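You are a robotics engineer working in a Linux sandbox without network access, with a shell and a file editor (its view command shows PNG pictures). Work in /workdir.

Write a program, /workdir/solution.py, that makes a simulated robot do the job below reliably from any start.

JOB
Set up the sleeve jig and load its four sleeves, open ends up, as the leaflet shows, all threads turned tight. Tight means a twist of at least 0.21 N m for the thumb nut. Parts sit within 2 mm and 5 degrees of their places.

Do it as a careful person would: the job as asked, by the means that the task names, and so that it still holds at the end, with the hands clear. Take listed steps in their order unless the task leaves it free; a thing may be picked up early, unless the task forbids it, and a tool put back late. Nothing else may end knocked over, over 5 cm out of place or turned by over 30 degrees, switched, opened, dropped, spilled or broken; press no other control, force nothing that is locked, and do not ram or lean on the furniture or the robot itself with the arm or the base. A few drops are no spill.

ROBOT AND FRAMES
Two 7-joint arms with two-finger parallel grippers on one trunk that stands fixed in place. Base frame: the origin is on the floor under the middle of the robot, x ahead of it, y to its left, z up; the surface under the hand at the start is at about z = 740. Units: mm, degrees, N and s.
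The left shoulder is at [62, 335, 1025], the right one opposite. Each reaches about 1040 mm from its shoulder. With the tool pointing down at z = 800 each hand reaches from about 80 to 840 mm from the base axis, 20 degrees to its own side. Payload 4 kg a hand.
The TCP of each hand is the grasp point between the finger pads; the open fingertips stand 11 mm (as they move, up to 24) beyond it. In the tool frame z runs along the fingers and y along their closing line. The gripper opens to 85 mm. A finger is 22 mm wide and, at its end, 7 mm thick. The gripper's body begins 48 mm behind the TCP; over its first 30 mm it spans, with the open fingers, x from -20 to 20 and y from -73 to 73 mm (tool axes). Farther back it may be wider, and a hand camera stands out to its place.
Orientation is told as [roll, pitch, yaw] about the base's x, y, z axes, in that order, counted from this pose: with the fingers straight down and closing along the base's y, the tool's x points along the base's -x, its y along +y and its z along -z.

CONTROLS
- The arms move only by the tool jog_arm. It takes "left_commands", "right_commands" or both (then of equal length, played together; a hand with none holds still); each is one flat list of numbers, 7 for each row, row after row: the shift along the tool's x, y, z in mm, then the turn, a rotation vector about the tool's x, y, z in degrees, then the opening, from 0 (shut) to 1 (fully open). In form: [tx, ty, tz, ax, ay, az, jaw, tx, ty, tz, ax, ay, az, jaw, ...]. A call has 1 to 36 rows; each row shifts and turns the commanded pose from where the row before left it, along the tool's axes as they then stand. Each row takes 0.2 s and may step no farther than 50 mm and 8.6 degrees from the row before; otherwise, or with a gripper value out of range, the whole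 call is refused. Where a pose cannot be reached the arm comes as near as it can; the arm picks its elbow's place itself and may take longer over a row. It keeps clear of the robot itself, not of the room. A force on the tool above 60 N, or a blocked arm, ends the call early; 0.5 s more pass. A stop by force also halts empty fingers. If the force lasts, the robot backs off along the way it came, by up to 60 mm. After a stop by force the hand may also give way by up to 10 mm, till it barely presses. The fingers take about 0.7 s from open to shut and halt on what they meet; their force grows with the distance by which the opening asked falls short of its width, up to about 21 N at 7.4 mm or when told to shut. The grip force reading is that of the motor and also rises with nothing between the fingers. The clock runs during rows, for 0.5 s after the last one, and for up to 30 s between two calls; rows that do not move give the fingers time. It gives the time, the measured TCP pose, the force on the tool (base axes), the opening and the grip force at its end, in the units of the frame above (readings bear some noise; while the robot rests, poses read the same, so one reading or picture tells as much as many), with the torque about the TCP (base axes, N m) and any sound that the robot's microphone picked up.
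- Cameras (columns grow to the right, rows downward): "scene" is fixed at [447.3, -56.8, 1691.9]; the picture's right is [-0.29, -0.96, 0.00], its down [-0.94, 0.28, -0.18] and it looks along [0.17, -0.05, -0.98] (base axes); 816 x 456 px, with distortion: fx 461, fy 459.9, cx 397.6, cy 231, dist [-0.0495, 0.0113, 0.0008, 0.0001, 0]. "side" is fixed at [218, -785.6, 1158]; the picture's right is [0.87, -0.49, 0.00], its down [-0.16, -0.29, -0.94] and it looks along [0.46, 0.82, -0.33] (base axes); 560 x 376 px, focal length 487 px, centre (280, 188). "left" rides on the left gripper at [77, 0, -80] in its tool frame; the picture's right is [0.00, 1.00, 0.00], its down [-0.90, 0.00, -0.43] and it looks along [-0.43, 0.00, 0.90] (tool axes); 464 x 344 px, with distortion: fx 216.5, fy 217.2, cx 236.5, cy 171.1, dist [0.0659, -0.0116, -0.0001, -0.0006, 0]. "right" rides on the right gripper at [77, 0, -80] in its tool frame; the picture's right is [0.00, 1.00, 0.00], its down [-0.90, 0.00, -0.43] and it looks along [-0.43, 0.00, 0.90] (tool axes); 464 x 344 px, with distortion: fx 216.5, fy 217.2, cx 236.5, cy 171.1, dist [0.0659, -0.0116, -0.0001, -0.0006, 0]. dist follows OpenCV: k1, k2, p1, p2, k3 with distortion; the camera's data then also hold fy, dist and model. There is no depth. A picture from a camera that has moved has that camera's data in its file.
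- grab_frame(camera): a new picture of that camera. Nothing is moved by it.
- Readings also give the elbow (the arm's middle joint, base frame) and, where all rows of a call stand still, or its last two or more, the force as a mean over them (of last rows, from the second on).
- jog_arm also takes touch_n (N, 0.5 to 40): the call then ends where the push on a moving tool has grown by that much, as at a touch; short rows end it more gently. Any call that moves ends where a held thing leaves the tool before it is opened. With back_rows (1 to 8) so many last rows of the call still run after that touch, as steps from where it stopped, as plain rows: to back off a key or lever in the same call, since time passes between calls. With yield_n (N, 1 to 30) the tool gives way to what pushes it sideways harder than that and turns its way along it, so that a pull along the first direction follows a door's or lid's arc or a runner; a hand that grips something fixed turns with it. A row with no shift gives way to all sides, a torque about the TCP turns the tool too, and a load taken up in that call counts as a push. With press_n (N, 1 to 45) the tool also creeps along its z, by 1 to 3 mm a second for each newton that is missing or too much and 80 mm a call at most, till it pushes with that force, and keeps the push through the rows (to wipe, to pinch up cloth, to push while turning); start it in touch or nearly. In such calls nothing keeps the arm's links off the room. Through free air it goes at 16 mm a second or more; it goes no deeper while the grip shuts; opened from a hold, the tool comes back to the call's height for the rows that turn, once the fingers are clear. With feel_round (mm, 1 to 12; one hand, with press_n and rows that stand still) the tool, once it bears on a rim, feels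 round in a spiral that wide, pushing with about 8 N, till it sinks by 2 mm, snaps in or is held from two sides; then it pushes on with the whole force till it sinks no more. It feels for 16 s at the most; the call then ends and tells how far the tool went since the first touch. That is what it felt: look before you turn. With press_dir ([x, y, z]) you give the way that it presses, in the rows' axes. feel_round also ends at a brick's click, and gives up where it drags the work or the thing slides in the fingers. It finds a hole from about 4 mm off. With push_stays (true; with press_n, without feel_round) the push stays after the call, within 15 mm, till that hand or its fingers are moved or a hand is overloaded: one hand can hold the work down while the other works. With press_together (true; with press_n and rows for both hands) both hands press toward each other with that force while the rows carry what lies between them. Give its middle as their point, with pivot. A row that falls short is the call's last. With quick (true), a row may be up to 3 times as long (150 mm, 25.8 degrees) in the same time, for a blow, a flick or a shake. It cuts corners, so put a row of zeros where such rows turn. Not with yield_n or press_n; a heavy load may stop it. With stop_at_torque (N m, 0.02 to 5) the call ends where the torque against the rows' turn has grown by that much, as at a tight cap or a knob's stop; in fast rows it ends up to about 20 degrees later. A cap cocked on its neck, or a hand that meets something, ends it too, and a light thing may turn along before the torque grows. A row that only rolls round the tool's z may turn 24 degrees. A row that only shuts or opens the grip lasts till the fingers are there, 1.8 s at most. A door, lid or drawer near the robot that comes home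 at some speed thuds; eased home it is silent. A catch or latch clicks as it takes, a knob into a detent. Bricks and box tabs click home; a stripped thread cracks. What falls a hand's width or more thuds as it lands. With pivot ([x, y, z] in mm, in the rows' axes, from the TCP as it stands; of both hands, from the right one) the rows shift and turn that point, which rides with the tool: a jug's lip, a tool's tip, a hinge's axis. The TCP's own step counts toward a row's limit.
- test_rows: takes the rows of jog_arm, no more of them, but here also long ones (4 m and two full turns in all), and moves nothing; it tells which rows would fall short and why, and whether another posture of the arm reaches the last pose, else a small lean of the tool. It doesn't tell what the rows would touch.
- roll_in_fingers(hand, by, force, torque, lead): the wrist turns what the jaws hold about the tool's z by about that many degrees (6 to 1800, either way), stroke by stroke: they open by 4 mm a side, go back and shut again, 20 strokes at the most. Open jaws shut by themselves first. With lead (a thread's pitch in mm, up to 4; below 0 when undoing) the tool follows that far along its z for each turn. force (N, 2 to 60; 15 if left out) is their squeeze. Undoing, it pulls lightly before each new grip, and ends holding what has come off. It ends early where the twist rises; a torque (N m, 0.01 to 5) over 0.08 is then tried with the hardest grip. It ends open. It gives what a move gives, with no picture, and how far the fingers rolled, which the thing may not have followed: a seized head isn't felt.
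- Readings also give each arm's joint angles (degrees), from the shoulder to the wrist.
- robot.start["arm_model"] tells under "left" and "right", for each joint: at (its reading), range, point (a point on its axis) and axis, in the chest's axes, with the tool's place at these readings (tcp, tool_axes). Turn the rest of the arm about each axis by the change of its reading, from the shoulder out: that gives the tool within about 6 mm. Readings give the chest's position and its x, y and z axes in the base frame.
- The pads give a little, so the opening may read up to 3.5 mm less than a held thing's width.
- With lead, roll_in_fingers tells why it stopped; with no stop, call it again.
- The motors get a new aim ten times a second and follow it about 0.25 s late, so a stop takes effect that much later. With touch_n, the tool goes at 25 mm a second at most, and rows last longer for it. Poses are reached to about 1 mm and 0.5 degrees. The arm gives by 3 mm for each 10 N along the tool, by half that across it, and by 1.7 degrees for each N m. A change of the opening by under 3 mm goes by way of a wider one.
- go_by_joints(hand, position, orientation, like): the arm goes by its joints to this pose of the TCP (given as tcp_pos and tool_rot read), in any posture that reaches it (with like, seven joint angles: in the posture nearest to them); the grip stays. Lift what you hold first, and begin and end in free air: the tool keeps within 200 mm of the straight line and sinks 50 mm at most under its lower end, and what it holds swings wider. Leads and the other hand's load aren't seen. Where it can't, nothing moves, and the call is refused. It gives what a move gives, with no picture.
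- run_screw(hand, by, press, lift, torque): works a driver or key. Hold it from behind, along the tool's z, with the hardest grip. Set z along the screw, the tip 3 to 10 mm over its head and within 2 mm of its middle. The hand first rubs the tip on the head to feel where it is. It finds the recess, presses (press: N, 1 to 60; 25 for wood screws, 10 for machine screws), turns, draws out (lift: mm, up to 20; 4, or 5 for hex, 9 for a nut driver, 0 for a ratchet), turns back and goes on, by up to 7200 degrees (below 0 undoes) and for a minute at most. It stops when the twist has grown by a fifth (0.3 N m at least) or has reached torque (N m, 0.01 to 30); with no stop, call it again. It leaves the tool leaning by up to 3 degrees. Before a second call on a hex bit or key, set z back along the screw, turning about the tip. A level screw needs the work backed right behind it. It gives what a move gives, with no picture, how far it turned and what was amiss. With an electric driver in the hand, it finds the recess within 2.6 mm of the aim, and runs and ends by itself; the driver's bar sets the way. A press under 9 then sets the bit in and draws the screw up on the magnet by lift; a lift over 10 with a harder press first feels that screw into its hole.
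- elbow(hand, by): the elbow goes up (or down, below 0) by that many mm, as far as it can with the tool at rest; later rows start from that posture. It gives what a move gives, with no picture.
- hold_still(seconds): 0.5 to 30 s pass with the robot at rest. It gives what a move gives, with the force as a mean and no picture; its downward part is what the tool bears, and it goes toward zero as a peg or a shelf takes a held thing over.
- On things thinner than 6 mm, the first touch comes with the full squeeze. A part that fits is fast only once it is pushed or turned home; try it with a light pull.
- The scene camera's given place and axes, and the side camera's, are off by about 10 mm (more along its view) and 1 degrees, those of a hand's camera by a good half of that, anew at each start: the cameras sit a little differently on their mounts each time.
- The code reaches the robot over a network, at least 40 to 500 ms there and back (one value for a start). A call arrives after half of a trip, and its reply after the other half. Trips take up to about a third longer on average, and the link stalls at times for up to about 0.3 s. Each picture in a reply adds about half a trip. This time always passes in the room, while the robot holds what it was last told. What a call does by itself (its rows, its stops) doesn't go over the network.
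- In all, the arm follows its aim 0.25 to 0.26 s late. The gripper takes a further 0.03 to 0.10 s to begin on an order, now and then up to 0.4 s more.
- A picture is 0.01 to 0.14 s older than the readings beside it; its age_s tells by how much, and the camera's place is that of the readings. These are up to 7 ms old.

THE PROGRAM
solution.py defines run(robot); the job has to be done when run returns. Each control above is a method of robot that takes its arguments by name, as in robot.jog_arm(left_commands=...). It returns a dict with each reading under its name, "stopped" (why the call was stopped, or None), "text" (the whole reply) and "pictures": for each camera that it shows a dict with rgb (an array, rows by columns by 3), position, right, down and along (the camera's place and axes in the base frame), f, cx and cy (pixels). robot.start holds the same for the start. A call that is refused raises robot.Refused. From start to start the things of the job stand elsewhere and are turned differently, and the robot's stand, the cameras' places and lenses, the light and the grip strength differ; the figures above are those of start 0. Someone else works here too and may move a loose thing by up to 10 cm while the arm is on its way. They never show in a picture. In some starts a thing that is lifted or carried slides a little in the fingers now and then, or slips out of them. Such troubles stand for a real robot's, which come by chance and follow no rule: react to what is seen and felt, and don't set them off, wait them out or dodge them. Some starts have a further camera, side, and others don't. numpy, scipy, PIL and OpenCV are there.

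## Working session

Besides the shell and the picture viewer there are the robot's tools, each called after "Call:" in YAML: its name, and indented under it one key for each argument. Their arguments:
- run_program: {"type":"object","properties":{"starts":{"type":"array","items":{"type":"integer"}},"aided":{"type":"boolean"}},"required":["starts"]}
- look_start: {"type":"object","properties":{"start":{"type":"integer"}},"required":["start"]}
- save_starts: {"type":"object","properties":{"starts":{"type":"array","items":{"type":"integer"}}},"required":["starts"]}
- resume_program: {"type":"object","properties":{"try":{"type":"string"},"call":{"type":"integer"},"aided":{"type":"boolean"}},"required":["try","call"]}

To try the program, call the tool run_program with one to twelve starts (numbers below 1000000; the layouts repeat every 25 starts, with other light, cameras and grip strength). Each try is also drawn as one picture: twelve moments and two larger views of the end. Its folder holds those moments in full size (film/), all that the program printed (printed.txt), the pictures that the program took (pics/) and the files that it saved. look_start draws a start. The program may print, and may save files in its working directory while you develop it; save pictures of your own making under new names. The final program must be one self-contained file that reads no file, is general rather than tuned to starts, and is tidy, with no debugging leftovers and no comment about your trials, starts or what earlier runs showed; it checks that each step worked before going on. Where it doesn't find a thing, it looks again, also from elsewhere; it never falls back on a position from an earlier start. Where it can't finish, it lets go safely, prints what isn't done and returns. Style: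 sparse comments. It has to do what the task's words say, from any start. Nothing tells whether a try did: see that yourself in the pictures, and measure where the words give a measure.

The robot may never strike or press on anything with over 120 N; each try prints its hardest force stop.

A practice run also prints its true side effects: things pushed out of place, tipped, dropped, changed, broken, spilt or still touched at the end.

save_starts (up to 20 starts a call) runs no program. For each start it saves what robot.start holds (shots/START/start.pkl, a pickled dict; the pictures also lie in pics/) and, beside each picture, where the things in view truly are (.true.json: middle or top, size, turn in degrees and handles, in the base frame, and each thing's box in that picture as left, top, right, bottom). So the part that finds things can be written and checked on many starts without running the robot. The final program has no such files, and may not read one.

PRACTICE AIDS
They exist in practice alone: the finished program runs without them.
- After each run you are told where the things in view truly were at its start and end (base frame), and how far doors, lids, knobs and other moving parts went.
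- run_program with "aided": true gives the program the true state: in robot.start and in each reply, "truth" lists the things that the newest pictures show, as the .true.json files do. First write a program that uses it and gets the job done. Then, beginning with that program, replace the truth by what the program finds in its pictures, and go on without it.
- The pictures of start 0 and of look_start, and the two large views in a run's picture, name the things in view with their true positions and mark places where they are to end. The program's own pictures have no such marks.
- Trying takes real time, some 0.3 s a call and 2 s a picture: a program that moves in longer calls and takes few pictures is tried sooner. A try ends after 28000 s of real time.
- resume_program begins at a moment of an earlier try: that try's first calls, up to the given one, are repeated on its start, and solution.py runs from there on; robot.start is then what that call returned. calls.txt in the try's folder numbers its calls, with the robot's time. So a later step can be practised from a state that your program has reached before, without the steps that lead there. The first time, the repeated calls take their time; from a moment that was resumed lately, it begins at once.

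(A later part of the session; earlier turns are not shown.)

```bash
cd /workdir && cat dev/p2_vision.py
```

```text
# Shapes, in mm. The jig's origin is midway between the discs' top faces; its y runs to the left.
BENCH = -45.0
PLATE_TOP = -33.0
POCKET_FLOOR = -12.0
POST_SHOULDER = 24.0
BRIDGE_TOP = 34.0
STUD_TOP = 41.0
NEST_FLOOR = -4.5
HOLDER = np.array([10.0, -225.0, -19.0])
HOLE_FLOOR = -20.0
OTHER_STATION = -368.0
HOLDER_HOLES = grid([-22, 22], [-20, 20], [0])
POSTS = (128.0, -128.0)
STATIONS = ((74.0, "blue", "aluminium"), (30.0, "red", "copper"), (-30.0, "blue", "aluminium"), (-74.0, "red", "copper"))


@functools.lru_cache(maxsize=None)
def ring(radius, z, count, y=0.0):
    a = np.arange(count) * 2 * np.pi / count
    return np.c_[radius * np.cos(a), y + radius * np.sin(a), 0 * a + z, -np.sin(a), np.cos(a), 0 * a]


def segment(a, b, count):
    a, b = np.array(a, float), np.array(b, float)
    return np.c_[a + (np.arange(count)[:, None] + 0.5) / count * (b - a), np.tile(unit(b - a), (count, 1))]


def rectangle(half_x, half_y, z, spacing):
    corners = [(half_x, half_y, z), (-half_x, half_y, z), (-half_x, -half_y, z), (half_x, -half_y, z)]
    return np.vstack([segment(a, b, int(norm(np.subtract(a, b)) / spacing))
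                      for a, b in zip(corners, corners[1:] + corners[:1])])


def jig_outline(eye):
    return np.vstack([ring(45.7, 0, 90, y) for y in (-52, 52)] + [ring(12.2, 0, 28, y) for y, _, _ in STATIONS])


def holder_outline(eye):
    return np.vstack([rectangle(40, 37.5, 0, 4)] + [ring(5, 0, 12) + np.r_[hole, 0, 0, 0] for hole in HOLDER_HOLES])


def fingertip_outline(eye):
    """The edges of the wide open fingers that the hand's camera sees against the scene, in the tool frame."""
    edges = [((11, 43.5, 7.2), (11, 48, 7.2), 5), ((8, 42.35, 10.5), (-7, 42.35, 10.5), 8), ((-10.7, 42.35, 4), (-10.7, 42.35, -26), 10)]
    return np.vstack([segment(np.multiply(a, flip), np.multiply(b, flip), count) for a, b, count in edges for flip in (1, [1, -1, 1])])


class Cylinder:
    """A round part: (radius, length) sections from its top or open end, at +z, downward."""

    def __init__(self, name, colour, sections, bore, grip_depth):
        self.name, self.colour, self.bore, self.grip_depth = name, colour, bore, grip_depth
        self.radius, self.height = sections[0][0], sum(length for _, length in sections)
        self.width, self.half = 2 * self.radius, np.array([self.radius, self.radius, self.height / 2])
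        levels = self.height / 2 - np.cumsum([0] + [length for _, length in sections])
        self.sections = [(radius, top, bottom) for (radius, _), top, bottom in zip(sections, levels, levels[1:])]
        self.surface = np.vstack([ring(radius, z, 12)[:, :3] for radius, top, bottom in self.sections
                                  for z in np.linspace(top, bottom, 2 + int((top - bottom) / 6))])

    def outline(self, eye):
        parts, distance = [], norm(eye[:2])
        for radius, top, bottom in self.sections:
            count = int(np.clip(3.3 * radius, 24, 40))
            for end, z in ((1, top), (-1, bottom)):
                if end * (eye[2] - z) < 0.15 * norm(eye) or (end > 0 and radius < self.radius):
                    arc = ring(radius, z - 0.15 * end * self.radius ** 0.5, count)
                    parts.append(arc[arc[:, :2] @ eye[:2] > radius ** 2])
                else:
                    parts.append(ring(0.96 * radius, z, count))
                    if self.bore > 4 and (end > 0 or radius < self.radius):
                        parts.append(ring(self.bore, z, 20))
            if distance > 0.2 * norm(eye):
                for side in (1, -1):
                    foot = radius * heading(bearing(eye) + side * np.degrees(np.arccos(min(radius / distance, 1))))
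                    parts.append(segment(foot + bottom * Z, foot + top * Z, int((top - bottom) / 2.2)))
        points = np.vstack(parts)
        below = np.maximum(self.sections[0][2] - points[:, 2:3], 0) * (eye[2] > 0)
        crossing = points[:, :2] + (eye[:2] - points[:, :2]) * below / (abs(eye[2]) + below + 1)
        return points[(norm(crossing) > self.radius) | (norm(points[:, :2]) > 0.9 * self.radius)
                      | (points[:, 2] > self.sections[0][2]) | (eye[2] < self.sections[0][2])]


class Bar:
    """The guide bridge, its length along y. It is the same either way up and either way round."""
    name, colour, width, height, radius = "guide bridge", "grey", 30.0, 10.0, 0.0
    half = np.array([15.0, 144.0, 5.0])
    holes = POSTS + tuple(y for y, _, _ in STATIONS)
    surface = grid([-15, 15], steps(144, 8), [-5, 5])

    def outline(self, eye):
        face, side = 5 * np.sign(eye[2] + 1e-9), 15 * np.sign(eye[0])
        parts = [rectangle(14.8, 143.8, face, 4)] + [ring(6.0, face, 16, y) for y in self.holes]
        if abs(eye[0]) > 30:
            parts.append(segment((side, -144, -face), (side, 144, -face), 36))
        return np.vstack(parts)


NESTS = {colour: Cylinder(f"{colour} nest", colour, [(11.0, 26.0)], 6.0, 12.0) for colour in ("red", "blue")}
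SLEEVES = {metal: Cylinder(f"{metal} sleeve", metal, [(3.7, 64.6)], 3.1, 17.0) for metal in ("copper", "aluminium")}
NUT = Cylinder("thumb nut", "brass", [(14.0, 10.5), (8.5, 5.5)], 4.9, 13.5)
BRIDGE = Bar()


def finger_hulls(opening):
    """Corner points of the convex pieces of both fingers, in the tool frame."""
    half, tip = opening / 2, tip_length(opening)
    pieces = [(11, [(half, tip), (half + 7.5, tip), (half + 8, tip - 15), (half + 15, tip - 38), (half, tip - 38)]),
              (18, [(half + 1, tip - 39), (half + 19, tip - 37), (62 + half / 4, -56), (62 + half / 4, -80), (12, -80)])]
    return [np.array([(x, side * y, z) for y, z in profile for x in (-depth, depth)])
            for depth, profile in pieces for side in (1, -1)]


class View:
    """A picture of a hand camera. `mount` is the correction to where that camera is said to sit."""

    def __init__(self, picture, mount, tool, opening):
        self.focal = np.array([picture["f"], picture.get("fy", picture["f"])])
        self.centre = np.array([picture["cx"], picture["cy"]])
        self.dist = np.array(picture.get("dist", np.zeros(5)), float)
        self.stated = Pose(picture["position"], np.c_[picture["right"], picture["down"], picture["along"]])
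        self.tool, self.opening = tool, opening
        self.raw = cv2.GaussianBlur(picture["rgb"].astype(np.float32), (0, 0), 0.6)
        self.size = np.array(self.raw.shape[1::-1])
        self.remount(mount)
        self.sort_colours()
        self.find_edges()

    def remount(self, mount):
        self.camera = self.stated @ Pose(mount[:3], turn(mount[3:]))
        self.free = np.zeros(self.raw.shape[:2], bool)
        self.free[2:-2, 3:-2] = True
        self.free = self.without(map(self.tool, finger_hulls(self.opening))).free

    def on_tool(self):
        """This view with the tool's frame for the world."""
        view = copy.copy(self)
        view.camera = self.tool.inverse() @ self.camera
        return view

    def with_fingers(self):
        view = copy.copy(self)
        view.free = np.ones_like(self.free)
        return view

    def without(self, hulls):
        """This view with the convex bodies blanked out."""
        view, mask = copy.copy(self), self.free.astype(np.uint8)
        for hull in hulls:
            hull = hull[self.camera.local(hull)[:, 2] > 0]
            if len(hull):
                cv2.fillConvexPoly(mask, cv2.convexHull(np.round(self.project(hull)).astype(np.int32)), 0)
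        view.free = mask > 0
        return view

    def past(self, solids, point):
        """This view without the solids that stand in front of the point."""
        def in_front(solid):
            gap = solid.distance(point)
            away = unit(solid.distance(point + 0.1 * np.eye(3)) - gap)
            return gap > 0 and (self.camera.pos - point) @ away < -gap and solid.distance(sight).min() < 40
        sight = np.linspace(point, self.camera.pos, 20)
        return self.without(solid.corners(0.5) for solid in solids if in_front(solid))

    def sort_colours(self):
        """Colour classes, with the green mat as the reference for the colour cast."""
        smooth = cv2.GaussianBlur(self.raw, (0, 0), 0.7) + 4
        red, blue = np.log(smooth[..., 0] / smooth[..., 1]), np.log(smooth[..., 2] / smooth[..., 1])
        mat = (red < -0.17) & (red > -0.8) & (blue < 0.08) & (smooth[..., 1] > 50)
        self.light = smooth[..., 1] / (np.median(smooth[..., 1][mat]) if mat.any() else 128)
        if mat.sum() > 500:
            unclipped = np.clip((259 - smooth[..., 1:].max(-1)) / 20, 0, 1)
            red = red - unclipped * (np.median(red[mat]) + 0.36)
            blue = blue - unclipped * (np.median(blue[mat]) + 0.25)
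        pale = (np.abs(red) < 0.21) & (np.abs(blue + 0.03) < 0.25) & (self.light > 0.6)
        copper = (red > 0.05) & (blue < np.minimum(-0.33, -0.4 * red)) & (blue > -0.4 - 1.8 * red)
        sheen = cv2.morphologyEx(copper.astype(np.uint8), cv2.MORPH_CLOSE, np.ones((11, 11), np.uint8)) > 0
        self.colours = {
            "bench": (np.abs(red + 0.42) < 0.22) & (np.abs(blue + 0.25) < 0.2) & (self.light > 0.2),
            "grey": pale,
            "aluminium": pale,
            "red": (red > 0.4) & (blue > -0.4 * red),
            "blue": (blue > 0.25) & (red < -0.3),
            "copper": sheen & (red > -0.12) & (blue < -0.4 * red),
            "brass": (red < 0.4) & (((red > -0.12) & (blue < np.where(smooth[..., 0] > 235, -0.17, -0.36)))
                                    | ((red > -0.35) & (blue < -0.55))),
        }

    def find_edges(self):
        """Edge direction (doubled angle) times a strength that saturates."""
        image = np.log(self.raw + 30)
        gx, gy = (cv2.Sobel(image, cv2.CV_32F, *d, scale=1 / 8) for d in ((1, 0), (0, 1)))
        field = np.dstack([(gx * gx - gy * gy).sum(-1), 2 * (gx * gy).sum(-1)])
        strength = norm(field)[..., None]
        self.field = cv2.GaussianBlur(field / (strength + 0.07 ** 2), (0, 0), 0.8)

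    def project(self, points, camera=None):
        q = (camera or self.camera).local(points)
        x, y = q[..., 0] / np.maximum(q[..., 2], 1), q[..., 1] / np.maximum(q[..., 2], 1)
        k1, k2, p1, p2, k3 = self.dist
        r = np.minimum(x * x + y * y, 2.5)
        gain = 1 + r * (k1 + r * (k2 + r * k3)) + 2 * (p1 * y + p2 * x)
        return np.clip(np.stack([x * gain + p2 * r, y * gain + p1 * r], -1) * self.focal + self.centre, -3000, 3000)

    def ray(self, pixel):
        matrix = np.array([[self.focal[0], 0, self.centre[0]], [0, self.focal[1], self.centre[1]], [0, 0, 1]])
        return unit(self.camera.rot @ [*cv2.undistortPoints(np.array([[pixel]], float), matrix, self.dist).ravel(), 1])

    def on_level(self, pixel, z):
        ray = self.ray(pixel)
        return self.camera.pos + ray * (z - self.camera.pos[2]) / min(ray[2], -0.05)

    def at(self, image, pixels):
        index = np.clip(np.round(pixels), 0, self.size - 1).astype(int)
        return image[index[..., 1], index[..., 0]]

    def colour_at(self, points):
        return np.median(self.at(self.raw, self.project(points)), 0) + 8

    def sees(self, points):
        return self.at(self.free, self.project(points))

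    def share(self, colour, points):
        """The part of the visible points that has this colour."""
        pixels = self.project(points)
        seen = self.at(self.free, pixels)
        return self.at(self.colours[colour], pixels)[seen].sum() / max(seen.sum(), 0.3 * len(points), 1)

    def trace(self, outline, pose, floor=-np.inf):
        """The outline's visible points in its own frame, their pixels and their normals in the picture."""
        model = outline(pose.local(self.camera.pos))
        points = pose(model[:, :3])
        pixels = self.project(points)
        tangents = unit(self.project(pose(model[:, :3] + 0.1 * model[:, 3:])) - pixels)
        keep = self.at(self.free, pixels) & (points[:, 2] > floor)
        return model[keep, :3], pixels[keep], np.c_[tangents[:, 1], -tangents[:, 0]][keep]

    def edge_match(self, pixels, normals):
        doubled = np.c_[normals[:, 0] ** 2 - normals[:, 1] ** 2, 2 * normals[:, 0] * normals[:, 1]]
        return (self.at(self.field, pixels) * doubled).sum(-1) * self.at(self.free, pixels)

    def nearest_edges(self, pixels, normals, span):
        """The strongest edge near each pixel along its normal, and whether there is one."""
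        t = steps(span + 1, 0.25)
        xy = pixels[:, None] + normals[:, None] * t[:, None]
        profile = np.stack([map_coordinates(self.raw[..., c], [xy[..., 1], xy[..., 0]], order=1, mode="nearest")
                            for c in range(3)], -1)
        slope, t = norm(profile[:, 4:] - profile[:, :-4]), t[2:-2]
        best = np.clip((slope * np.exp(-0.5 * (t / span) ** 2)).argmax(1), 2, len(t) - 3)
        before, peak, after = (slope[np.arange(len(best)), best + d] for d in (-2, 0, 2))
        offset = t[best] + np.clip(0.25 * (before - after) / np.minimum(before - 2 * peak + after, -1e-6), -0.5, 0.5)
        found = (peak > 3 + 0.02 * profile.mean((1, 2))) & (peak >= before) & (peak >= after)
        return pixels + normals * offset[:, None], found


def search(views, outline, poses, shifts, floor=-np.inf):
    """The pose and shift at which the outline lies best on edges, with its score."""
    best = (-1.0, poses[0])
    for pose in poses:
        total, count = np.zeros(len(shifts)), 0
        for view in views:
            points, _, normals = view.trace(outline, pose, floor)
            total += view.edge_match(view.project(pose(points) + shifts[:, None]), normals).sum(-1)
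            count += len(points)
        score = total / max(count, 30)
        if score.max() > best[0]:
            best = (score.max(), pose + shifts[score.argmax()])
    return best


def matches(view, outline, pose, span, floor=-np.inf):
    points, pixels, normals = view.trace(outline, pose, floor)
    if not len(points):
        return points, pixels, normals, 0
    edges, found = view.nearest_edges(pixels, normals, span)
    return points[found], edges[found], normals[found], len(points)


def refine(views, outline, pose, spread, axes=np.eye(3), floor=-np.inf, spans=(3, 2, 1.5, 1.2)):
    """Fits the outline to edges. `spread` is the doubt in shift and turn about `axes`.

    Returns the pose and the part of the outline that lies on an edge."""
    spread, twist = np.maximum(spread, 1e-3), np.zeros(6)
    for span in spans:
        found = [matches(view, outline, pose.nudged(twist, axes), span, floor) for view in views]

        def errors(twist):
            moved = pose.nudged(twist, axes)
            return np.concatenate([((view.project(moved(points)) - edges) * normals).sum(1)
                                   for view, (points, edges, normals, _) in zip(views, found)])
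        for _ in range(3):
            error = errors(twist)
            slope = np.stack([errors(twist + 0.01 * d) - error for d in np.eye(6)], 1) / 0.01
            weight = 1 / (1 + (error / (0.3 * span)) ** 2)
            twist = twist - np.linalg.solve(slope.T * weight @ slope + np.diag(spread ** -2),
                                            slope.T @ (weight * error) + twist / spread ** 2)
    return pose.nudged(twist, axes), (np.abs(errors(twist)) < 0.7).sum() / max(sum(f[3] for f in found), 30)


def spot_jig(view, z):
    """Looks for the two discs on the level z."""
    places = grid(np.arange(300, 950, 3), np.arange(-600, 450, 3), [z])
    places = places[view.sees(places)]
    middle = Pose(view.on_level(view.centre * [1, 0.7], z))
    rim = ring(45.7, 0, 32)
    normals = view.project(middle(rim[:, :3] + 0.1 * rim[:, 3:])) - view.project(middle(rim[:, :3]))
    score = view.edge_match(view.project(places[:, None] + rim[:, :3]), unit(normals[:, ::-1] * [1, -1])).mean(1)
    peaks = []
    for _ in range(8):
        peaks.append(places[score.argmax()])
        score[norm(places - peaks[-1]) < 15] = -1
    best = (0.0, None)
    for a, b in itertools.combinations(peaks, 2):
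        if abs(norm(a - b) - 104) < 14:
            pose = Pose((a + b) / 2, turn(((bearing(a - b)) % 180 - 90) * Z))
            best = max(best, fit_jig([view], pose, 6)[::-1], key=lambda fit: fit[0])
    return Pose([*best[1].pos[:2], z], best[1].levelled().rot) if best[0] > 0.5 else None


def fit_jig(views, guess, doubt):
    poses = [guess.nudged(np.r_[0, 0, dz, 0, 0, yaw]) for dz in (-9, -4.5, 0, 4.5, 9) for yaw in (-2, 0, 2)]
    _, pose = search(views, jig_outline, poses, grid(steps(doubt, 1.5), steps(doubt, 1.5), [0]))
    return refine(views, jig_outline, pose, [9, 9, 9, 1, 1, 3])


def calibrate(views, jig, jig_known):
    """The camera's mount and the jig's pose from several views of the jig and the open fingers, and how well they agree."""
    fits = [(view, *fit_jig([view], jig, 21)) for view in views]
    views = [view for view, _, support in fits if support > 0.45]
    discs, fingers = [matches(view, jig_outline, pose, 1.5) for view, pose, support in fits if support > 0.45], []
    if len(views) < 2:
        return np.zeros(6), jig, 0.0
    spread = np.r_[8, 8, 8, 1.5, 1.5, 1.5, [1, 1, 0.3, 0.02] if jig_known else [50, 50, 0.3, 50]]

    def jig_at(p):
        return jig.nudged(np.r_[p[6:9], 0, 0, p[9]])

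    def misfit(p, found, frames):
        mount = Pose(p[:3], turn(p[3:6]))
        return np.concatenate([[]] + [((view.project(frame(points), view.stated @ mount) - edges) * normals).sum(1)
                                      for view, frame, (points, edges, normals, _) in zip(views, frames, found)])

    def errors(p):
        return np.r_[misfit(p, discs, [jig_at(p)] * len(views)), 0.3 * p / spread,
                     0.45 * misfit(p, fingers, [view.tool for view in views])]
    p = least_squares(errors, np.zeros(10), loss="soft_l1").x
    for span, finger_span, scale in ((2, 7, 0.8), (2, 4, 0.5), (1.5, 2.5, 0.3), (1.2, 2, 0.3)):
        for view in views:
            view.remount(p[:6])
        discs = [matches(view, jig_outline, jig_at(p), span) for view in views]
        fingers = [matches(view.with_fingers(), fingertip_outline, view.tool, finger_span) for view in views]
        p = least_squares(errors, p, loss="cauchy", f_scale=scale).x
    return p[:6], jig_at(p), (np.abs(misfit(p, discs, [jig_at(p)] * len(views))) < 0.7).sum() / sum(f[3] for f in discs)


def blobs(view, colour):
    """Area, middle pixel and thickness of each patch of this colour, the largest first."""
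    mask = cv2.morphologyEx((view.colours[colour] & view.free).astype(np.uint8), cv2.MORPH_CLOSE, np.ones((3, 3), np.uint8))
    _, labels, stats, middles = cv2.connectedComponentsWithStats(mask)
    depth, areas = cv2.distanceTransform(mask, cv2.DIST_L2, 3), stats[:, 4]
    return [(areas[i], middles[i], 2 * depth[labels == i].max()) for i in np.argsort(-areas) if i and areas[i] > 15]


class Chart:
    """Several views laid together on one level, seen from above."""
    CELL = 2.0

    def __init__(self, views, centre, z, reach=440):
        side = steps(reach, self.CELL)
        self.places = (grid(side, side, [0]) + [centre[0], centre[1], z]).reshape(len(side), len(side), 3)
        seen, bench, pale = np.zeros((3, len(side), len(side)), np.float32)
        for view in views:
            pixels = view.project(self.places)
            weight = view.at(view.free, pixels) * unit(view.camera.pos - self.places)[..., 2] ** 4
            seen += weight
            bench += weight * view.at(view.colours["bench"], pixels)
            pale += weight * view.at(view.colours["grey"], pixels)
        self.bench, self.pale = bench / (seen + 1e-3), pale / (seen + 1e-3)

    def best_match(self, pattern, yaws, allowed):
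        """Where a pattern fits best. Each of its parts is a layer and the boxes (x, y, half x, half y) that it should fill."""
        side = steps(max(max(abs(x) + hx, abs(y) + hy) for _, boxes in pattern for x, y, hx, hy in boxes) * 1.15, self.CELL)
        cells = grid(side, side, [0]).reshape(len(side), len(side), 3)
        allowed, best = allowed(self.places), (-1.0, None)
        for yaw in yaws:
            local, score = cells @ turn(yaw * Z), allowed.astype(np.float32)
            for layer, boxes in pattern:
                kernel = sum((np.abs(local[..., 0] - x) <= hx) & (np.abs(local[..., 1] - y) <= hy) for x, y, hx, hy in boxes)
                score = score * cv2.filter2D(layer, -1, (kernel / kernel.sum()).astype(np.float32))
            if score.max() > best[0]:
                best = (score.max(), Pose(self.places.reshape(-1, 3)[score.argmax()], turn(yaw * Z)))
        return best

    def is_bare(self, points):
        index = np.clip(np.round((points - self.places[0, 0]) / self.CELL), 0, len(self.bench) - 1).astype(int)
        return self.bench[index[:, 0], index[:, 1]].mean() > 0.85
```

```bash
cd /workdir && cat dev/p3_hand.py
```

```text
class Hand:
    """One arm, its gripper and its camera."""

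    def __init__(self, robot, name):
        self.robot, self.name = robot, name
        self.side = 1 if name == "left" else -1
        start = robot.start
        self.shoulder = start["chest position"] + np.array(start["arm_model"][name]["point"][1]) @ start["chest axes"]
        self.mount = np.zeros(6)
        self.jig = None
        self.jaw = 85.0
        self.load = self.lost = None
        self.parked = self.fell_short = False
        self.read(start)
        self.lose_aim()
        camera = start["pictures"][name]
        self.eye, self.gaze = self.pose.local(camera["position"]), np.array(camera["along"]) @ self.pose.rot

    def lose_aim(self):
        self.aim, self.doubt = self.pose, 4.0

    def read(self, reply):
        def get(key):
            return reply[f"{self.name}_{key}"]
        rot = Rotation.from_euler("xyz", get("tool_rot"), degrees=True).as_matrix() @ TOOL_DOWN
        self.pose = Pose(get("tcp_pos"), rot)
        self.opening = get("opening")
        self.joints = np.array(get("joint angles"))
        self.force = np.array(reply.get(f"{self.name}_mean force", get("wrist_force")))
        self.torque = np.array(get("ft_torque"))
        return reply

    def call(self, control, **arguments):
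        try:
            return self.read(getattr(self.robot, control)(**arguments))
        except self.robot.Refused as refusal:
            raise Setback(f"the {self.name} hand refused: {refusal}")

    @property
    def cramped(self):
        """Whether the arm has wound itself toward the ends of its joints, or its wrist has flipped over."""
        return self.fell_short or np.abs(self.joints[0:5:2]).max() > 125 or self.joints[5] < -25

    def to_wrist(self, pose):
        return pose.pos - WRIST_TO_TCP * pose.axis - self.shoulder

    def outward(self, point):
        return unit(flat(point - self.shoulder))

    def winding(self, pose):
        """How far the last joint is turned from the stop at which the camera faces the shoulder."""
        return (self.side * (yaw_and_lean(pose.rot)[0] - bearing(self.to_wrist(pose))) + 15) % 360 - 15

    def reaches(self, pose):
        wrist = self.to_wrist(pose)
        distance, hinge = norm(wrist), cross(Z, unit(flat(wrist)))
        if not 250 < distance < REACH:
            return False
        dip = np.arccos((distance ** 2 + FOREARM ** 2 - UPPER_ARM ** 2) / (2 * distance * FOREARM))
        forearm = turn(np.degrees(dip) * hinge) @ unit(wrist)
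        margin = 40 * abs(pose.axis @ hinge)
        return (pose.axis @ cross(hinge, forearm) > 0.05 and angle(pose.axis, forearm) < 111
                and 8 + margin < self.winding(pose) < 315 - margin)

    def within_reach(self, pose):
        """The pose, shifted if it is too far from the shoulder or too near it."""
        wrist = self.to_wrist(pose)
        near, far = np.sqrt(np.maximum(np.square([270, REACH - 1]) - wrist[2] ** 2, 0))
        return pose + (np.clip(norm(flat(wrist)), near, far) * unit(flat(wrist)) - flat(wrist))

    def facing(self, point, winding, lean=0.0):
        """A tool orientation over the point, leaning away from the shoulder."""
        out = self.outward(point)
        return tool_rot(bearing(out) + self.side * winding, lean * cross(out, Z))

    def peering(self, point, direction, distance):
        """The pose in which the camera looks at the point from that direction."""
        away = unit(flat(direction))
        rot = tool_rot(bearing(-away), (angle(direction, Z) - angle(self.gaze, Z)) * cross(Z, away))
        return Pose(point + distance * direction - rot @ self.eye, rot)

    def path(self, start, goal, wound, step):
        yaw0, lean0 = yaw_and_lean(start.rot)
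        yaw1, lean1 = yaw_and_lean(goal.rot)
        spin = (yaw1 - yaw0 + 180) % 360 - 180
        if abs(spin) > 20:
            needed = self.side * (self.winding(goal) - wound) + bearing(self.to_wrist(goal)) - bearing(self.to_wrist(start))
            spin += 360 * round((needed - spin) / 360)
        count = int(np.ceil(max(norm(goal.pos - start.pos) / step, (abs(spin) + norm(lean1 - lean0)) / 8.0, 1e-3)))
        speed = np.ones(count) if count < 3 else np.r_[0.35, 0.7, np.ones(count - 2), 0.7, 0.35]
        return [Pose(start.pos + s * (goal.pos - start.pos), tool_rot(yaw0 + s * spin, lean0 + s * (lean1 - lean0)))
                for s in np.cumsum(speed) / speed.sum()]

    def play(self, poses, **options):
        """Sends the poses as rows. Returns True if a touch, or the torque asked for, ended them."""
        for first in range(0, len(poses), 36):
            batch = poses[first:first + 36]
            reply = self.call("jog_arm", **self.rows(batch), **options)
            stopped = reply["stopped"] or ""
            short = any("out of reach" in key for key in reply)
            self.fell_short |= short
            if "on the row's line" in stopped:
                way = unit(batch[-1].pos - self.aim.pos)
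                self.aim = Pose(self.aim.pos + way * (way @ (self.pose.pos - self.aim.pos)), batch[-1].rot)
                self.doubt += 0.3
            elif stopped or short:
                self.lose_aim()
            else:
                self.aim = batch[-1]
            if self.load and ("left the tool" in stopped or self.opening < 3):
                self.lost, self.load = self.load, None
                raise Setback(f"the {self.lost.kind.name} slipped out of the fingers")
            if "asked" in stopped:
                return True
            if stopped or short:
                raise Setback(f"the {self.name} hand was stopped: {stopped or 'out of reach'}")
        return False

    def course(self, goals, step):
        poses, start = [], self.aim
        wound = self.winding(start)
        wound += 360 * round((165 - self.joints[6] - wound) / 360)
        for goal in goals:
            poses += self.path(start, goal, wound, step)
            start, wound = goal, self.winding(goal)
        return poses

    def rows(self, poses):
        moves = [a.inverse() @ b for a, b in zip([self.aim] + poses, poses)]
        rows = [float(v) for move in moves for v in (*move.pos, *turn_of(move.rot), min(self.jaw / 85.0, 1.0))]
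        return {f"{self.name}_commands": rows}

    def move(self, *goals, step=None):
        """Goes through the poses in free air and comes to rest at the last."""
        self.doubt += 0.02 + (0.003 * norm(goals[-1].pos - self.aim.pos)) ** 2
        self.play(self.course(goals, step or (25 if self.load else 42)) + [goals[-1]] * 2)
        gain = self.doubt / (self.doubt + 0.4)
        self.aim = self.aim.nudged(gain * np.r_[self.pose.pos - self.aim.pos, turn_of(self.pose.rot @ self.aim.rot.T)])
        self.doubt *= 1 - gain

    def untangle(self, goal):
        """Goes by the joints to an upright pose, in the arm's easy posture."""
        self.call("go_by_joints", hand=self.name, position=goal.pos.tolist(), orientation=[0, 0, float(yaw_and_lean(goal.rot)[0])],
                  like=EASY_POSTURE)
        self.fell_short = False
        self.lose_aim()

    def settle(self, goal, tolerance=0.55):
        """Works off what the joints' friction leaves of the way to a pose near by."""
        for gain in (1.0, 0.7, 0.7, 0.5):
            shift, twist = goal.pos - self.pose.pos, turn_of(goal.rot @ self.pose.rot.T)
            if norm(shift * [1, 1, 0.5]) < tolerance and norm(twist) < 0.45:
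                return
            target = self.aim.nudged(gain * np.r_[shift, twist])
            self.play(self.course([target], 10) + [target])

    def feel(self, goal, force, step=5.0):
        """Goes slowly to the pose. Returns True if a touch ended that."""
        return self.play(self.course([goal], step) + [goal], touch_n=force)

    def press(self, poses, force, **options):
        """Goes through the poses while pushing downward, then eases off."""
        down = [float(v) for v in -Z @ self.pose.rot]
        self.call("jog_arm", **self.rows(poses), press_n=force, press_dir=down, **options)
        self.lose_aim()

    def feel_for_hole(self, width):
        self.press([self.aim] * 2, 10, feel_round=width)

    def wiggle(self, degrees):
        swings = degrees * np.sin(np.linspace(0, 2 * np.pi, 25))
        self.press([self.aim.nudged(np.r_[0, 0, 0, 0, 0, yaw]) for yaw in swings], 5)

    def screw(self, lead, torque):
        """Turns a nut down for as long as one call allows, and unwinds the wrist. Returns the angle."""
        self.load = None
        reply = self.call("roll_in_fingers", hand=self.name, by=1800, lead=lead, torque=torque)
        self.jaw = self.opening
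        self.lose_aim()
        unwind = self.side * (self.joints[6] - np.clip(self.joints[6], -70, 70))
        self.move(self.aim.nudged(np.r_[0, 0, 0, 0, 0, unwind]))
        return reply["fingers rolled"]

    def resists(self, torque):
        """Whether the gripped thing withstands this clockwise twist."""
        return self.play([self.aim.turned(degrees * Z) for degrees in range(2, 40, 2)], stop_at_torque=torque)

    def open(self, width):
        self.jaw, self.load = width, None
        self.play([self.aim])

    def shut(self):
        self.jaw = 0.0
        self.play([self.aim])

    def look(self):
        picture = self.robot.grab_frame(camera=self.name)["pictures"][self.name]
        return View(picture, self.mount, self.pose, self.opening)

    def measure_load(self, rise):
        """Looks at the load before and after a move, so that no edge behind it misleads. Returns the second view."""
        first = self.look()
        self.move(self.aim + rise * Z)
        views = [first, self.look()]
        self.load.pose = fit_held(views, self.load)
        return views[1]
```

```bash
cd /workdir && cat dev/p4_world.py dev/p4b_find.py dev/p4c_round.py
```

```text
class Solid:
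    """A box whose upright edges are rounded by `radius`."""

    def __init__(self, pose, half, radius=0.0):
        self.pose, self.half, self.radius = pose, np.array(half, float), radius

    @property
    def top(self):
        return self.corners()[:, 2].max()

    def distance(self, points):
        q = np.abs(self.pose.local(points)) - self.half
        around = q[..., :2] + self.radius
        side = norm(np.maximum(around, 0)) + np.minimum(around.max(-1), 0) - self.radius
        return np.hypot(np.maximum(side, 0), np.maximum(q[..., 2], 0)) + np.minimum(np.maximum(side, q[..., 2]), 0)

    def corners(self, margin=0.0):
        rim = ring(self.radius + margin, 0, 24)[:, :3]
        inner = self.half + [-self.radius, -self.radius, margin]
        return self.pose((grid(*[(-1, 1)] * 3)[:, None] * inner + rim).reshape(-1, 3))


class Thing(Solid):
    def __init__(self, kind, pose):
        super().__init__(pose, kind.half, kind.radius)
        self.kind = kind


class Slot:
    """A part's place in the jig's frame. Its foot meets the jig at `entry`; `rim` is the surface round it."""

    def __init__(self, kind, y, bottom, entry, rim, max_lean):
        self.kind, self.depth, self.rim, self.max_lean = kind, entry - bottom, rim, max_lean
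        self.seat = Pose([0, y, bottom + kind.height / 2])
        self.thing, self.done = None, False

    def __str__(self):
        y = self.seat.pos[1]
        return self.kind.name + (f" {abs(y):.0f} mm {'left' if y > 0 else 'right'} of the middle" if y else "")


def fixtures(jig, holder):
    def block(frame, x, y, half_x, half_y, low, high, radius=0.0):
        return Solid(frame @ Pose([x, y, (low + high) / 2]), (half_x, half_y, (high - low) / 2), radius)
    solids = [block(jig, 0, 0, 2000, 2000, BENCH - 100, BENCH), block(jig, 0, 0, 57.5, 150, BENCH, PLATE_TOP),
              block(jig, 30, OTHER_STATION - 300, 102, 300, BENCH, 15),
              block(holder, 0, 0, 40, 37.5, -26, 0), block(holder, 0, 0, 66, 11, -26, -20)]
    for side in (1, -1):
        solids += [block(jig, 0, 52 * side, 46.5, 46.5, PLATE_TOP, 0, 46.5), block(jig, 135, 100 * side, 30, 7, BENCH, -31),
                   block(jig, 0, 128 * side, 9, 9, PLATE_TOP, POST_SHOULDER, 9), block(jig, 0, 128 * side, 4, 4, 0, STUD_TOP, 4)]
        solids += [block(jig, x, 137 * side, 6, 6, PLATE_TOP, -29, 6) for x in (-44, 44)]
    return solids


def leaflet_solid(lower_edge):
    return Solid(lower_edge @ Pose([0, 0, 0], turn(30 * Y)) @ Pose([20, 0, 148]), (22, 218, 155))


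@functools.lru_cache
def hand_cloud(opening):
    """Points on the outside of the fingers, the gripper, its camera and the wrist, in the tool frame."""
    points = []
    for hull, spacing in zip(finger_hulls(opening), (5, 5, 11, 11)):
        profile = hull[::2]
        for a, b in zip(profile, np.roll(profile, -1, 0)):
            line = np.linspace(a, b, int(norm(b - a) / spacing) + 2)[:-1]
            points += [line * [across, 1, 1] for across in np.linspace(-1, 1, int(2 * abs(a[0]) / spacing) + 1)]
    points += [ring(radius, z, 16)[:, :3] for radius, z in ((38, -78), (40, -110), (48, -150), (48, -200), (50, -260), (55, -320))]
    points += [grid([62, 80, 98], [-18, 0, 18], [-70, -90, -112]), grid([60, 90, 120], [-40, 0, 40], [-130, -165]),
               grid([-62], [-28, 0, 28], [-95, -120, -145])]
    return np.vstack(points)


def gaps(points, solids, limit):
    """The distance from the points to each solid that may be within the limit."""
    middle = points.mean(0)
    size = norm(points - middle).max()
    return np.array([solid.distance(points).min() for solid in solids if solid.distance(middle) < size + limit] + [limit])


def put_down(places, solids):
    """The places, each on the highest of the solids that stands there."""
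    tops = [np.where(solid.distance(flat(places) + (solid.top - 0.5) * Z) < 0, solid.top, 0) for solid in solids]
    return flat(places) + np.max(tops, 0)[:, None] * Z


def crowding(points, solids):
    near = gaps(points, solids, 10.0)
    return np.inf if near.min() < 0.5 else 0.6 * (np.maximum(10 - near, 0) ** 2).sum()


def lean_of(tool):
    return angle(tool.axis, -Z)


def lowest(kind, pose):
    return pose(kind.surface)[:, 2].min()


def lowest_fingertip(tool, span):
    return tool(grid([-11, 11], [-span / 2 - 11, span / 2 + 11], [tip_length(span)]))[:, 2].min()


def gripping(tips, closing, along, span, floor):
    """The tool pose with its fingertips at a point, or as far above it as the floor asks."""
    tool = Pose(tips - tip_length(span) * along, np.c_[cross(closing, along), closing, along])
    return tool + max(0.0, floor - lowest_fingertip(tool, span)) * Z


def bridge_grasps(pose, floor):
    """Grips across the bridge's width; if it is far rolled over, upright grips that reach down round all of it."""
    length = pose.rot[:, 1]
    across = unit(cross(length, Z))
    down = cross(length, across)
    rolled = (np.degrees(np.arctan2(pose.axis @ across, -pose.axis @ down)) + 90) % 180 - 90
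    square, deep = (turn(rolled * length), 10) if abs(rolled) < 12 else (np.eye(3), 14)
    for side, roll, pitch, shift in itertools.product((1, -1), steps(20, 5), steps(24, 12), steps(50, 25)):
        rot = square @ turn(roll * length) @ turn(pitch * across)
        span = np.ptp(pose(BRIDGE.surface) @ rot @ across)
        tool = gripping(pose.pos + shift * length + deep * rot @ down, side * rot @ across, rot @ down, span, floor)
        yield tool, span, 3 * abs(roll) + (1 + abs(rolled) / 12) * abs(pitch) + 0.8 * abs(shift)


def side_grasps(kind, pose, floor, slants):
    """Grips across a round part, with the fingers at a slant to its axis."""
    _, top, bottom = kind.sections[0]
    spine = pose(np.arange(bottom + 0.5, top)[:, None] * Z)
    level = unit(cross(Z, pose.axis)) if abs(pose.axis[2]) < 0.999 else Y
    for spin, slant in itertools.product(range(0, 360, 15), slants):
        closing = turn(spin * pose.axis) @ level
        forward = cross(closing, pose.axis)
        sine, cosine = np.sin(np.radians(slant)), np.cos(np.radians(slant))
        along = sine * forward - cosine * pose.axis
        if angle(along, -Z) > MAX_LEAN or abs(closing[2]) > 0.55:
            continue
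        deep = min(kind.height - 1.5, 24 if abs(cosine) > 0.6 else kind.height / 2 + 11)
        across = 9 * sine if slant < 125 else min(9 * sine, max(kind.radius - 1.5 + 11 * cosine, 0))
        depths = [(kind.grip_depth, 0)] * (slant < 40) + [(deep, 5)] * (slant > 25)
        for (depth, extra), side, offset in itertools.product(depths, (1, -1), (0, 4, -4)):
            tips = pose.pos + np.copysign(1, cosine) * (kind.height / 2 - depth + 11 * sine) * pose.axis + across * forward
            tool = gripping(tips + offset * cross(closing, along), side * closing, along, kind.width, floor)
            x, _, z = tool.local(spine).T
            contact = ((np.abs(x) < 11) & (z < tip_length(kind.width))).sum()
            overreach = (tool(grid([-11, 11], [0], [tip_length(kind.width)])) - pose.pos) @ forward
            if contact >= 4 and overreach.max() > 2.2:
                yield tool, kind.width, lean_of(tool) + extra + 4 * abs(offset) + 4 * max(0, 9 - contact) + 60 * abs(closing[2])


def end_grasps(kind, pose, floor):
    """Grips on the two ends of a lying part."""
    across = unit(cross(pose.axis, Z))
    for side, lean, offset in itertools.product((1, -1), steps(30, 15), steps(8, 4)):
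        along = turn(lean * pose.axis) @ cross(pose.axis, across)
        tool = gripping(pose.pos + 9 * along + offset * across, side * pose.axis, along, kind.height, floor)
        if tool.local(pose.pos)[2] < tip_length(kind.height) - 1:
            yield tool, kind.height, 30 + lean_of(tool) + 2 * abs(offset)


def grasps(thing, slants=(0, 10, 20, 30, 36, 42, 48, 60, 75, 90, 105, 120, 132, 138, 150, 165, 180)):
    """Ways to grip a thing: (tool pose, width between the pads, cost)."""
    kind, pose = thing.kind, thing.pose
    floor = lowest(kind, pose) + (0.7 if kind in SLEEVES.values() else 1.5)
    if kind is BRIDGE:
        return list(bridge_grasps(pose, floor))
    return [*side_grasps(kind, pose, floor, slants), *(end_grasps(kind, pose, floor) if abs(pose.axis[2]) < 0.3 else ())]


def held(thing, tool, span):
    """The thing in the tool's frame, as pads this far apart hold it."""
    pose = tool.inverse() @ thing.pose
    if thing.kind is BRIDGE:
        pose = pose.turned(180 * Y) if pose.axis[2] > 0 else pose
        length = unit(pose.rot[:, 1] * [1, 0, 1])
        up = Y if span < 18 else unit(pose.axis * [1, abs(pose.axis[1]) > 0.12, 1])
        rot = np.c_[unit(cross(length, up)), length, unit(cross(cross(length, up), length))]
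    elif abs(pose.axis[1]) > 0.7:
        rot = turn(-90 * np.sign(pose.axis[1]) * X)
    else:
        axis = unit(pose.axis * [1, 0, 1])
        rot = np.c_[cross(Y, axis), Y, axis]
    return Thing(thing.kind, Pose(pose.pos * [1, 0, 1], rot))


def seatings(seat, load):
    """The tool poses that put the held part at `seat`."""
    back = load.pose.inverse()
    tools = [seat.turned(spin * Z) @ back for spin in range(0, 360, 180 if load.kind is BRIDGE else 15)]
    return [tool for tool in tools if lean_of(tool) < MAX_LEAN]


def nearest_seating(seat, load, tool):
    if load.kind is BRIDGE:
        tools = [seat.turned(spin * Z) @ load.pose.inverse() for spin in (0, 180)]
        return max(tools, key=lambda pose: np.trace(pose.rot.T @ tool.rot))
    part = tool @ load.pose
    return Pose(seat.pos, turn(swing(part.axis, seat.axis)) @ part.rot) @ load.pose.inverse()


def resting(kind, place, tilt, yaw=0.0):
    """The pose of a part that stands (tilt 0), lies (90) or stands on its head (180) on this place."""
    pose = Pose(place, turn(yaw * Z) @ turn(tilt * Y))
    return pose + (pose.pos[2] - lowest(kind, pose)) * Z


def headroom(tool, opening):
    """How high the fingertips are, or the rest of the hand less a margin if that is lower."""
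    cloud = hand_cloud(round(opening + 9))
    return (tool(cloud)[:, 2] - 5 * (cloud[:, 2] < -40)).min()


def best_rest(load, room):
    """The most upright tilt at which the held part can be put on the bench with this much headroom."""
    for tilt in (0, 90) if load.kind is not BRIDGE else (0, 15, 30, 45):
        if any(headroom(tool, load.kind.width) > room and (load.kind is not BRIDGE or abs(tool.rot[2, 1]) < 0.4)
               for tool in seatings(resting(load.kind, np.zeros(3), tilt), load)):
            return tilt
    return 180 if load.kind is not BRIDGE else 54


def filled(views, kind, pose):
    """The part of the thing's body that shows its colour, in the view where that is largest."""
    return max(view.share(kind.colour, pose(0.8 * kind.surface)) for view in views)


def hidden(point, eye, solids):
    sight = np.linspace(point, eye, 60)
    return any(solid.distance(sight).min() < 0 for solid in solids)


def sightings(view, kind, solids):
    """Where patches of this part's colour, and of no more than its size, meet which solid; the largest first."""
    for area, pixel, thickness in blobs(view, kind.colour):
        line = view.camera.pos + np.arange(40, 700, 2)[:, None] * view.ray(pixel)
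        distances = np.array([solid.distance(line + -min(kind.radius, 9) * Z) for solid in solids])
        hit = (distances.min(0) < 0).argmax()
        offset = view.camera.local(line[hit])
        size = area / view.focal.prod() * offset[2] ** 3 / norm(offset)
        if hit and 0.15 < size / (kind.width * max(kind.height, 20)) < 2.6 and thickness * (size / area) ** 0.5 < 2 * kind.width:
            yield line[hit], solids[distances[:, hit].argmin()]


def fit_near(views, kind, pose, reach):
    """Fits a part that has at most slid or rolled along the level that it is on."""
    yaws = steps(12, 3) if abs(pose.axis[2]) < 0.95 else [0]
    poses = [pose.nudged(np.r_[0, 0, 0, 0, 0, yaw]) for yaw in yaws]
    _, pose = search(views, kind.outline, poses, grid(steps(reach, 1), steps(reach, 1), [0]))
    return refine(views, kind.outline, pose, [3, 3, 0.3, 0.3, 0.3, 3 * (len(yaws) > 1)], spans=(1.6, 1.4, 1.2))


def fit_standing(view, kind, place, bench):
    """The score and pose of a part that stands on the bench where the view shows this place."""
    pose, support = fit_near([view], kind, Pose(view.on_level(view.project(place), bench + kind.height / 2)), 6)
    return support * filled([view], kind, pose), pose


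def fit_bridge(views, guess, bench, max_pitch, max_yaw):
    """Searches by turns for the bridge's attitude, its place along its length and its roll. Returns a score and the pose."""
    def best(poses, *shifts):
        return search(views, BRIDGE.outline, poses, grid(*shifts) @ guess.rot.T)[1]

    def tilts(pose, pitches, yaws):
        return [pose.nudged(np.r_[0, 0, 0, pitch, 0, yaw], guess.rot) for pitch in pitches for yaw in yaws]
    fits = [(0.0, guess)]
    for first_roll in (0, 45, -45):
        pose = best(tilts(guess.turned(first_roll * Y), steps(max_pitch, 3), steps(max_yaw, 1.2)), steps(10, 2), [0], steps(18, 3))
        for reach in (120, 9):
            pose = search(views, BRIDGE.outline, [pose], steps(reach, 1.5)[:, None] * pose.rot[:, 1])[1]
            pose = best([pose.turned(roll * Y) for roll in steps(48, 12)], steps(6, 1.5), [0], steps(8, 2))
            pose = best(tilts(pose, steps(3, 1.5), steps(0.7, 0.7)), steps(2, 1), steps(2, 2), steps(6, 2))
        pose, support = refine(views, BRIDGE.outline, pose, [4, 4, 4, 3, 8, 2], pose.rot)
        if lowest(BRIDGE, pose) > bench - 5:
            fits.append((support * (0.8 + 0.2 * abs(pose.axis[2])), pose))
    return max(fits, key=lambda fit: fit[0])


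def spot_bridge(views, jig, leaflet, fallen):
    """Fits of the bridge as it lies on the mat, or, if it has fallen, on the jig."""
    def allowed(places):
        return (leaflet.distance(places) > 12) & (jig.local(places)[..., 1] > OTHER_STATION)
    body, around = [(0, 0, 9, 135)], [(-24, 0, 4, 135), (24, 0, 4, 135), (0, 156, 12, 5), (0, -156, 12, 5)]
    bench, yaws = jig.pos[2] + BENCH, np.arange(-90, 90, 2)
    chart = Chart(views, jig.pos, bench + 20)
    score, guess = chart.best_match([(chart.pale, body), (chart.bench, around)], yaws, allowed)
    if score > 0.25:
        yield fit_bridge(views, guess, bench, 6, 2.4)
    for level in (60, 30) if fallen else ():
        chart = Chart(views, jig.pos, bench + level, 330)
        _, guess = chart.best_match([(chart.pale, body), (1 - chart.pale, around)], yaws, allowed)
        yield fit_bridge(views, guess, bench, 21, 6)


def spot_leaflet(chart, jig):
    """The middle of the leaflet's lower edge."""
    def allowed(places):
        local = jig.local(places)
        return (local[..., 0] > 70) & (np.abs(local[..., 1]) < 200)
    pattern = [(chart.pale, [(14, 0, 12, 200)]), (chart.bench, [(-7, 0, 4, 200)])]
    for side in (1, -1):
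        pattern += [(chart.pale, [(7, 185 * side, 5, 20)]), (1 - chart.pale, [(-7, 190 * side, 4, 20), (2, 222 * side, 6, 6)])]
    score, pose = chart.best_match(pattern, np.arange(-15, 16, 1.0), allowed)
    _dbg('leaflet score', score)
    return pose if score > 0.1 else None


def fit_holder(views, jig):
    _, pose = search(views, holder_outline, [jig @ Pose(HOLDER)], grid(steps(24, 1.5), steps(24, 1.5), [0]))
    return refine(views, holder_outline, pose, [3, 3, 0.5, 0, 0, 2])


def fit_held(views, load):
    """The held part's pose in the tool frame, allowing for a downward slide or a twist between the pads."""
    kind, pads, down = load.kind, Pose([0, 0, 14]), unit(-Z @ views[0].tool.rot * [1, 0, 1])
    views = [view.on_tool() for view in views]
    # The camera cannot tell the part's distance, so the fit keeps to shifts across the line of sight.
    sideways = unit(cross(Y, load.pose.pos - views[0].camera.pos))
    axes = np.c_[sideways, Y, cross(sideways, Y)]
    spread = [2, 0.4, 0, 0.4, 1.5, 0.4] if kind is BRIDGE else [0.5, 0.4, 0, 0.5, 1.0, 0.5]

    def telling(eye):
        """The edges that such a slide moves."""
        model = kind.outline(eye)
        return model[(np.abs(model[:, 3:] @ load.pose.rot[1]) > 0.4) | (kind is BRIDGE)]
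    poses = [pads.turned(tilt * Y) @ pads.inverse() @ load.pose for tilt in sorted(steps(30, 1.5), key=abs)]
    _, found = search(views, telling, poses, np.arange(-3, 20)[:, None] * down)
    kept, slid = (refine(views, kind.outline, pose, spread, axes, spans=(2, 1.5, 1.2))[0] for pose in (load.pose, found))
    scores = [search(views, telling, [pose], steps(1.2, 0.4)[:, None] * sideways)[0] for pose in (kept, slid)]
    shift = norm(views[0].project(slid(kind.surface)) - views[0].project(kept(kind.surface))).max()
    _dbg('kept', scores[0], 'slid', scores[1], slid.pos - load.pose.pos, turn_of(slid.rot @ kept.rot.T), shift)
    return slid if scores[1] > 1.3 * scores[0] + 0.05 and shift > 3 else kept


class Patch:
    """The patch of a part's colour that a view shows near a place."""

    def __init__(self, view, kind, place):
        self.view, self.kind = view, kind
        reach = int((kind.height / 2 + 45) * view.focal[0] / max(view.camera.local(place)[2], 50))
        self.corner = np.clip(np.round(view.project(place)).astype(int) - reach, 0, view.size - 1)
        window = np.s_[self.corner[1]:self.corner[1] + 2 * reach, self.corner[0]:self.corner[0] + 2 * reach]
        self.free = view.free[window]
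        coloured = view.colours[kind.colour][window] & self.free
        _, labels, stats, middles = cv2.connectedComponentsWithStats(coloured.astype(np.uint8))
        weight = stats[:, 4] / (1 + (3.5 * norm(middles + self.corner - view.project(place)) / reach) ** 2)
        weight[0] = 0
        self.mask = (labels == weight.argmax()) & (labels > 0)
        self.ray = view.ray(middles[weight.argmax()] + self.corner) if self.mask.sum() > 30 else None

    def overlap(self, pose):
        body = np.zeros(self.mask.shape, np.uint8)
        pixels = self.view.project(pose(0.97 * self.kind.surface)) - self.corner
        cv2.fillConvexPoly(body, cv2.convexHull(np.round(8 * pixels).astype(np.int32)), 1, shift=3)
        body = (body > 0) & self.free
        return (body & self.mask).sum() / max((body | self.mask).sum(), 1)


def overlap(patches, pose):
    return np.mean([patch.overlap(pose) for patch in patches])


def fits_askew(views, patches, kind, centre):
    """Poses at any tilt in which the part covers its patches, each with its support by edges."""
    axes = [turn(yaw * Z) @ turn(tilt * Y) @ Z for tilt, step in ((30, 45), (60, 30), (90, 15)) for yaw in range(0, 360, step)]
    starts = []
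    for pose in sorted((Pose(centre, frame_along(axis)) for axis in axes), key=lambda pose: -overlap(patches, pose)):
        if all(abs(pose.axis @ other.axis) < 0.85 for other in starts):
            starts.append(pose)
    for start in starts[:5] + [Pose(centre)]:
        twist = minimize(lambda t: -overlap(patches, start.nudged(np.r_[t, 0], start.rot)), np.zeros(5), method="Nelder-Mead",
                         options={"initial_simplex": np.vstack([np.zeros(5), np.diag([4, 4, 4, 12, 12])]), "maxfev": 120}).x
        rough = start.nudged(np.r_[twist, 0], start.rot)
        for pose in (rough, rough.turned(180 * X)):
            _, pose = search(views, kind.outline, [pose], grid(*[steps(3, 1)] * 3))
            yield refine(views, kind.outline, pose, [2, 2, 2, 6, 6, 0], pose.rot, spans=(2, 1.5, 1.2))


def fits_at_rest(views, kind, places):
    """The best poses standing, lying and standing on its head at one of these places, each with its support by edges."""
    lying = [(90, yaw) for yaw in (range(0, 180, 5) if kind in SLEEVES.values() else range(0, 360, 12))]
    middle = np.median(places, 0)
    for attitudes in ([(0, 0)], lying, [(180, 0)]):
        _, pose = search(views, kind.outline, [resting(kind, middle, *attitude) for attitude in attitudes], places - middle)
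        yield refine(views, kind.outline, pose, [2, 2, 0.05, 0, 0, 4], spans=(2, 1.5, 1.2))


def fit_round(views, kind, place, solids, confusing):
    """A score and a round part's pose, however it rests, from close views. Its ends may be swapped."""
    patches = [Patch(view.without(confusing), kind, place) for view in views]
    patches = [patch for patch in patches if patch.ray is not None]
    if len(patches) < 2:
        return 0.0, Pose(place)
    across = [np.eye(3) - np.outer(patch.ray, patch.ray) for patch in patches]
    centre = np.linalg.solve(sum(across) + 0.01 * np.eye(3),
                             sum(a @ patch.view.camera.pos for a, patch in zip(across, patches)) + 0.01 * place)
    fits = [(support * overlap(patches, pose), pose) for pose, support in fits_askew(views, patches, kind, centre)]
    centre = max(fits, key=lambda fit: fit[0])[1].pos
    fits = [(score, pose) for score, pose in fits if lowest(kind, pose) > solids[0].top - 1]
    places = put_down(centre + grid(steps(8, 1), steps(8, 1), [0]), solids)
    fits += [(1.3 * support * overlap(patches, pose), pose) for pose, support in fits_at_rest(views, kind, places)]
    return max(fits, key=lambda fit: fit[0])


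def fit_by_edges(views, kind, place, solids):
    """Like fit_round, for a part that does not stand out by its colour."""
    places = put_down(place + grid(steps(54, 1.8), steps(54, 1.8), [0]), solids)
    return max(((0.43 * support, pose) for pose, support in fits_at_rest(views, kind, places)), key=lambda fit: fit[0])


def openness(views, kind, pose):
    """About 1 if the end at +z looks open and -1 if it looks shut; 0 if no view faces it.

    A bore is dark. The shut end of a lying sleeve is dark too, but it mirrors the green mat."""
    top, total, weights = kind.height / 2, 0.0, 1e-6
    middle = pose(np.vstack([ring(share * kind.bore, top, 8)[:, :3] for share in (0.2, 0.5)]))
    for view in views:
        eye = pose.local(view.camera.pos) - top * Z
        if unit(eye)[2] < 0.4 or not view.sees(middle).all():
            continue
        if kind in NESTS.values():
            face = pose(ring((kind.bore + kind.radius) / 2, top, 24)[:, :3])
            verdict = np.log(view.colour_at(face).max() / view.colour_at(middle).max()) / 0.3 - 1
        elif pose.axis[2] > 0.7:
            wall = pose(kind.radius * heading(bearing(eye)) + (top - np.arange(5, 14, 2)[:, None]) * Z)
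            verdict = np.log(view.colour_at(wall)[0] / view.colour_at(middle)[0]) / 0.4
        else:
            beside = [view.colour_at(middle + shift * cross(pose.axis, Z)) for shift in steps(2, 1)]
            redness = max(np.log(red / green) for red, green, _ in beside)
            verdict = (redness - 0.5) / 0.3 if kind.colour == "copper" else (redness + 0.22) / 0.12
        weight = (100 * unit(eye)[2] / norm(eye)) ** 4
        total, weights = total + weight * verdict, weights + weight
    return total / weights


def open_end_lead(views, kind, pose):
    """How much more the end at +z looks open than the other one."""
    ends = [openness(views, kind, end) for end in (pose, pose.turned(180 * X))]
    _dbg('ends', ends)
    return ends[0] - ends[1]
```

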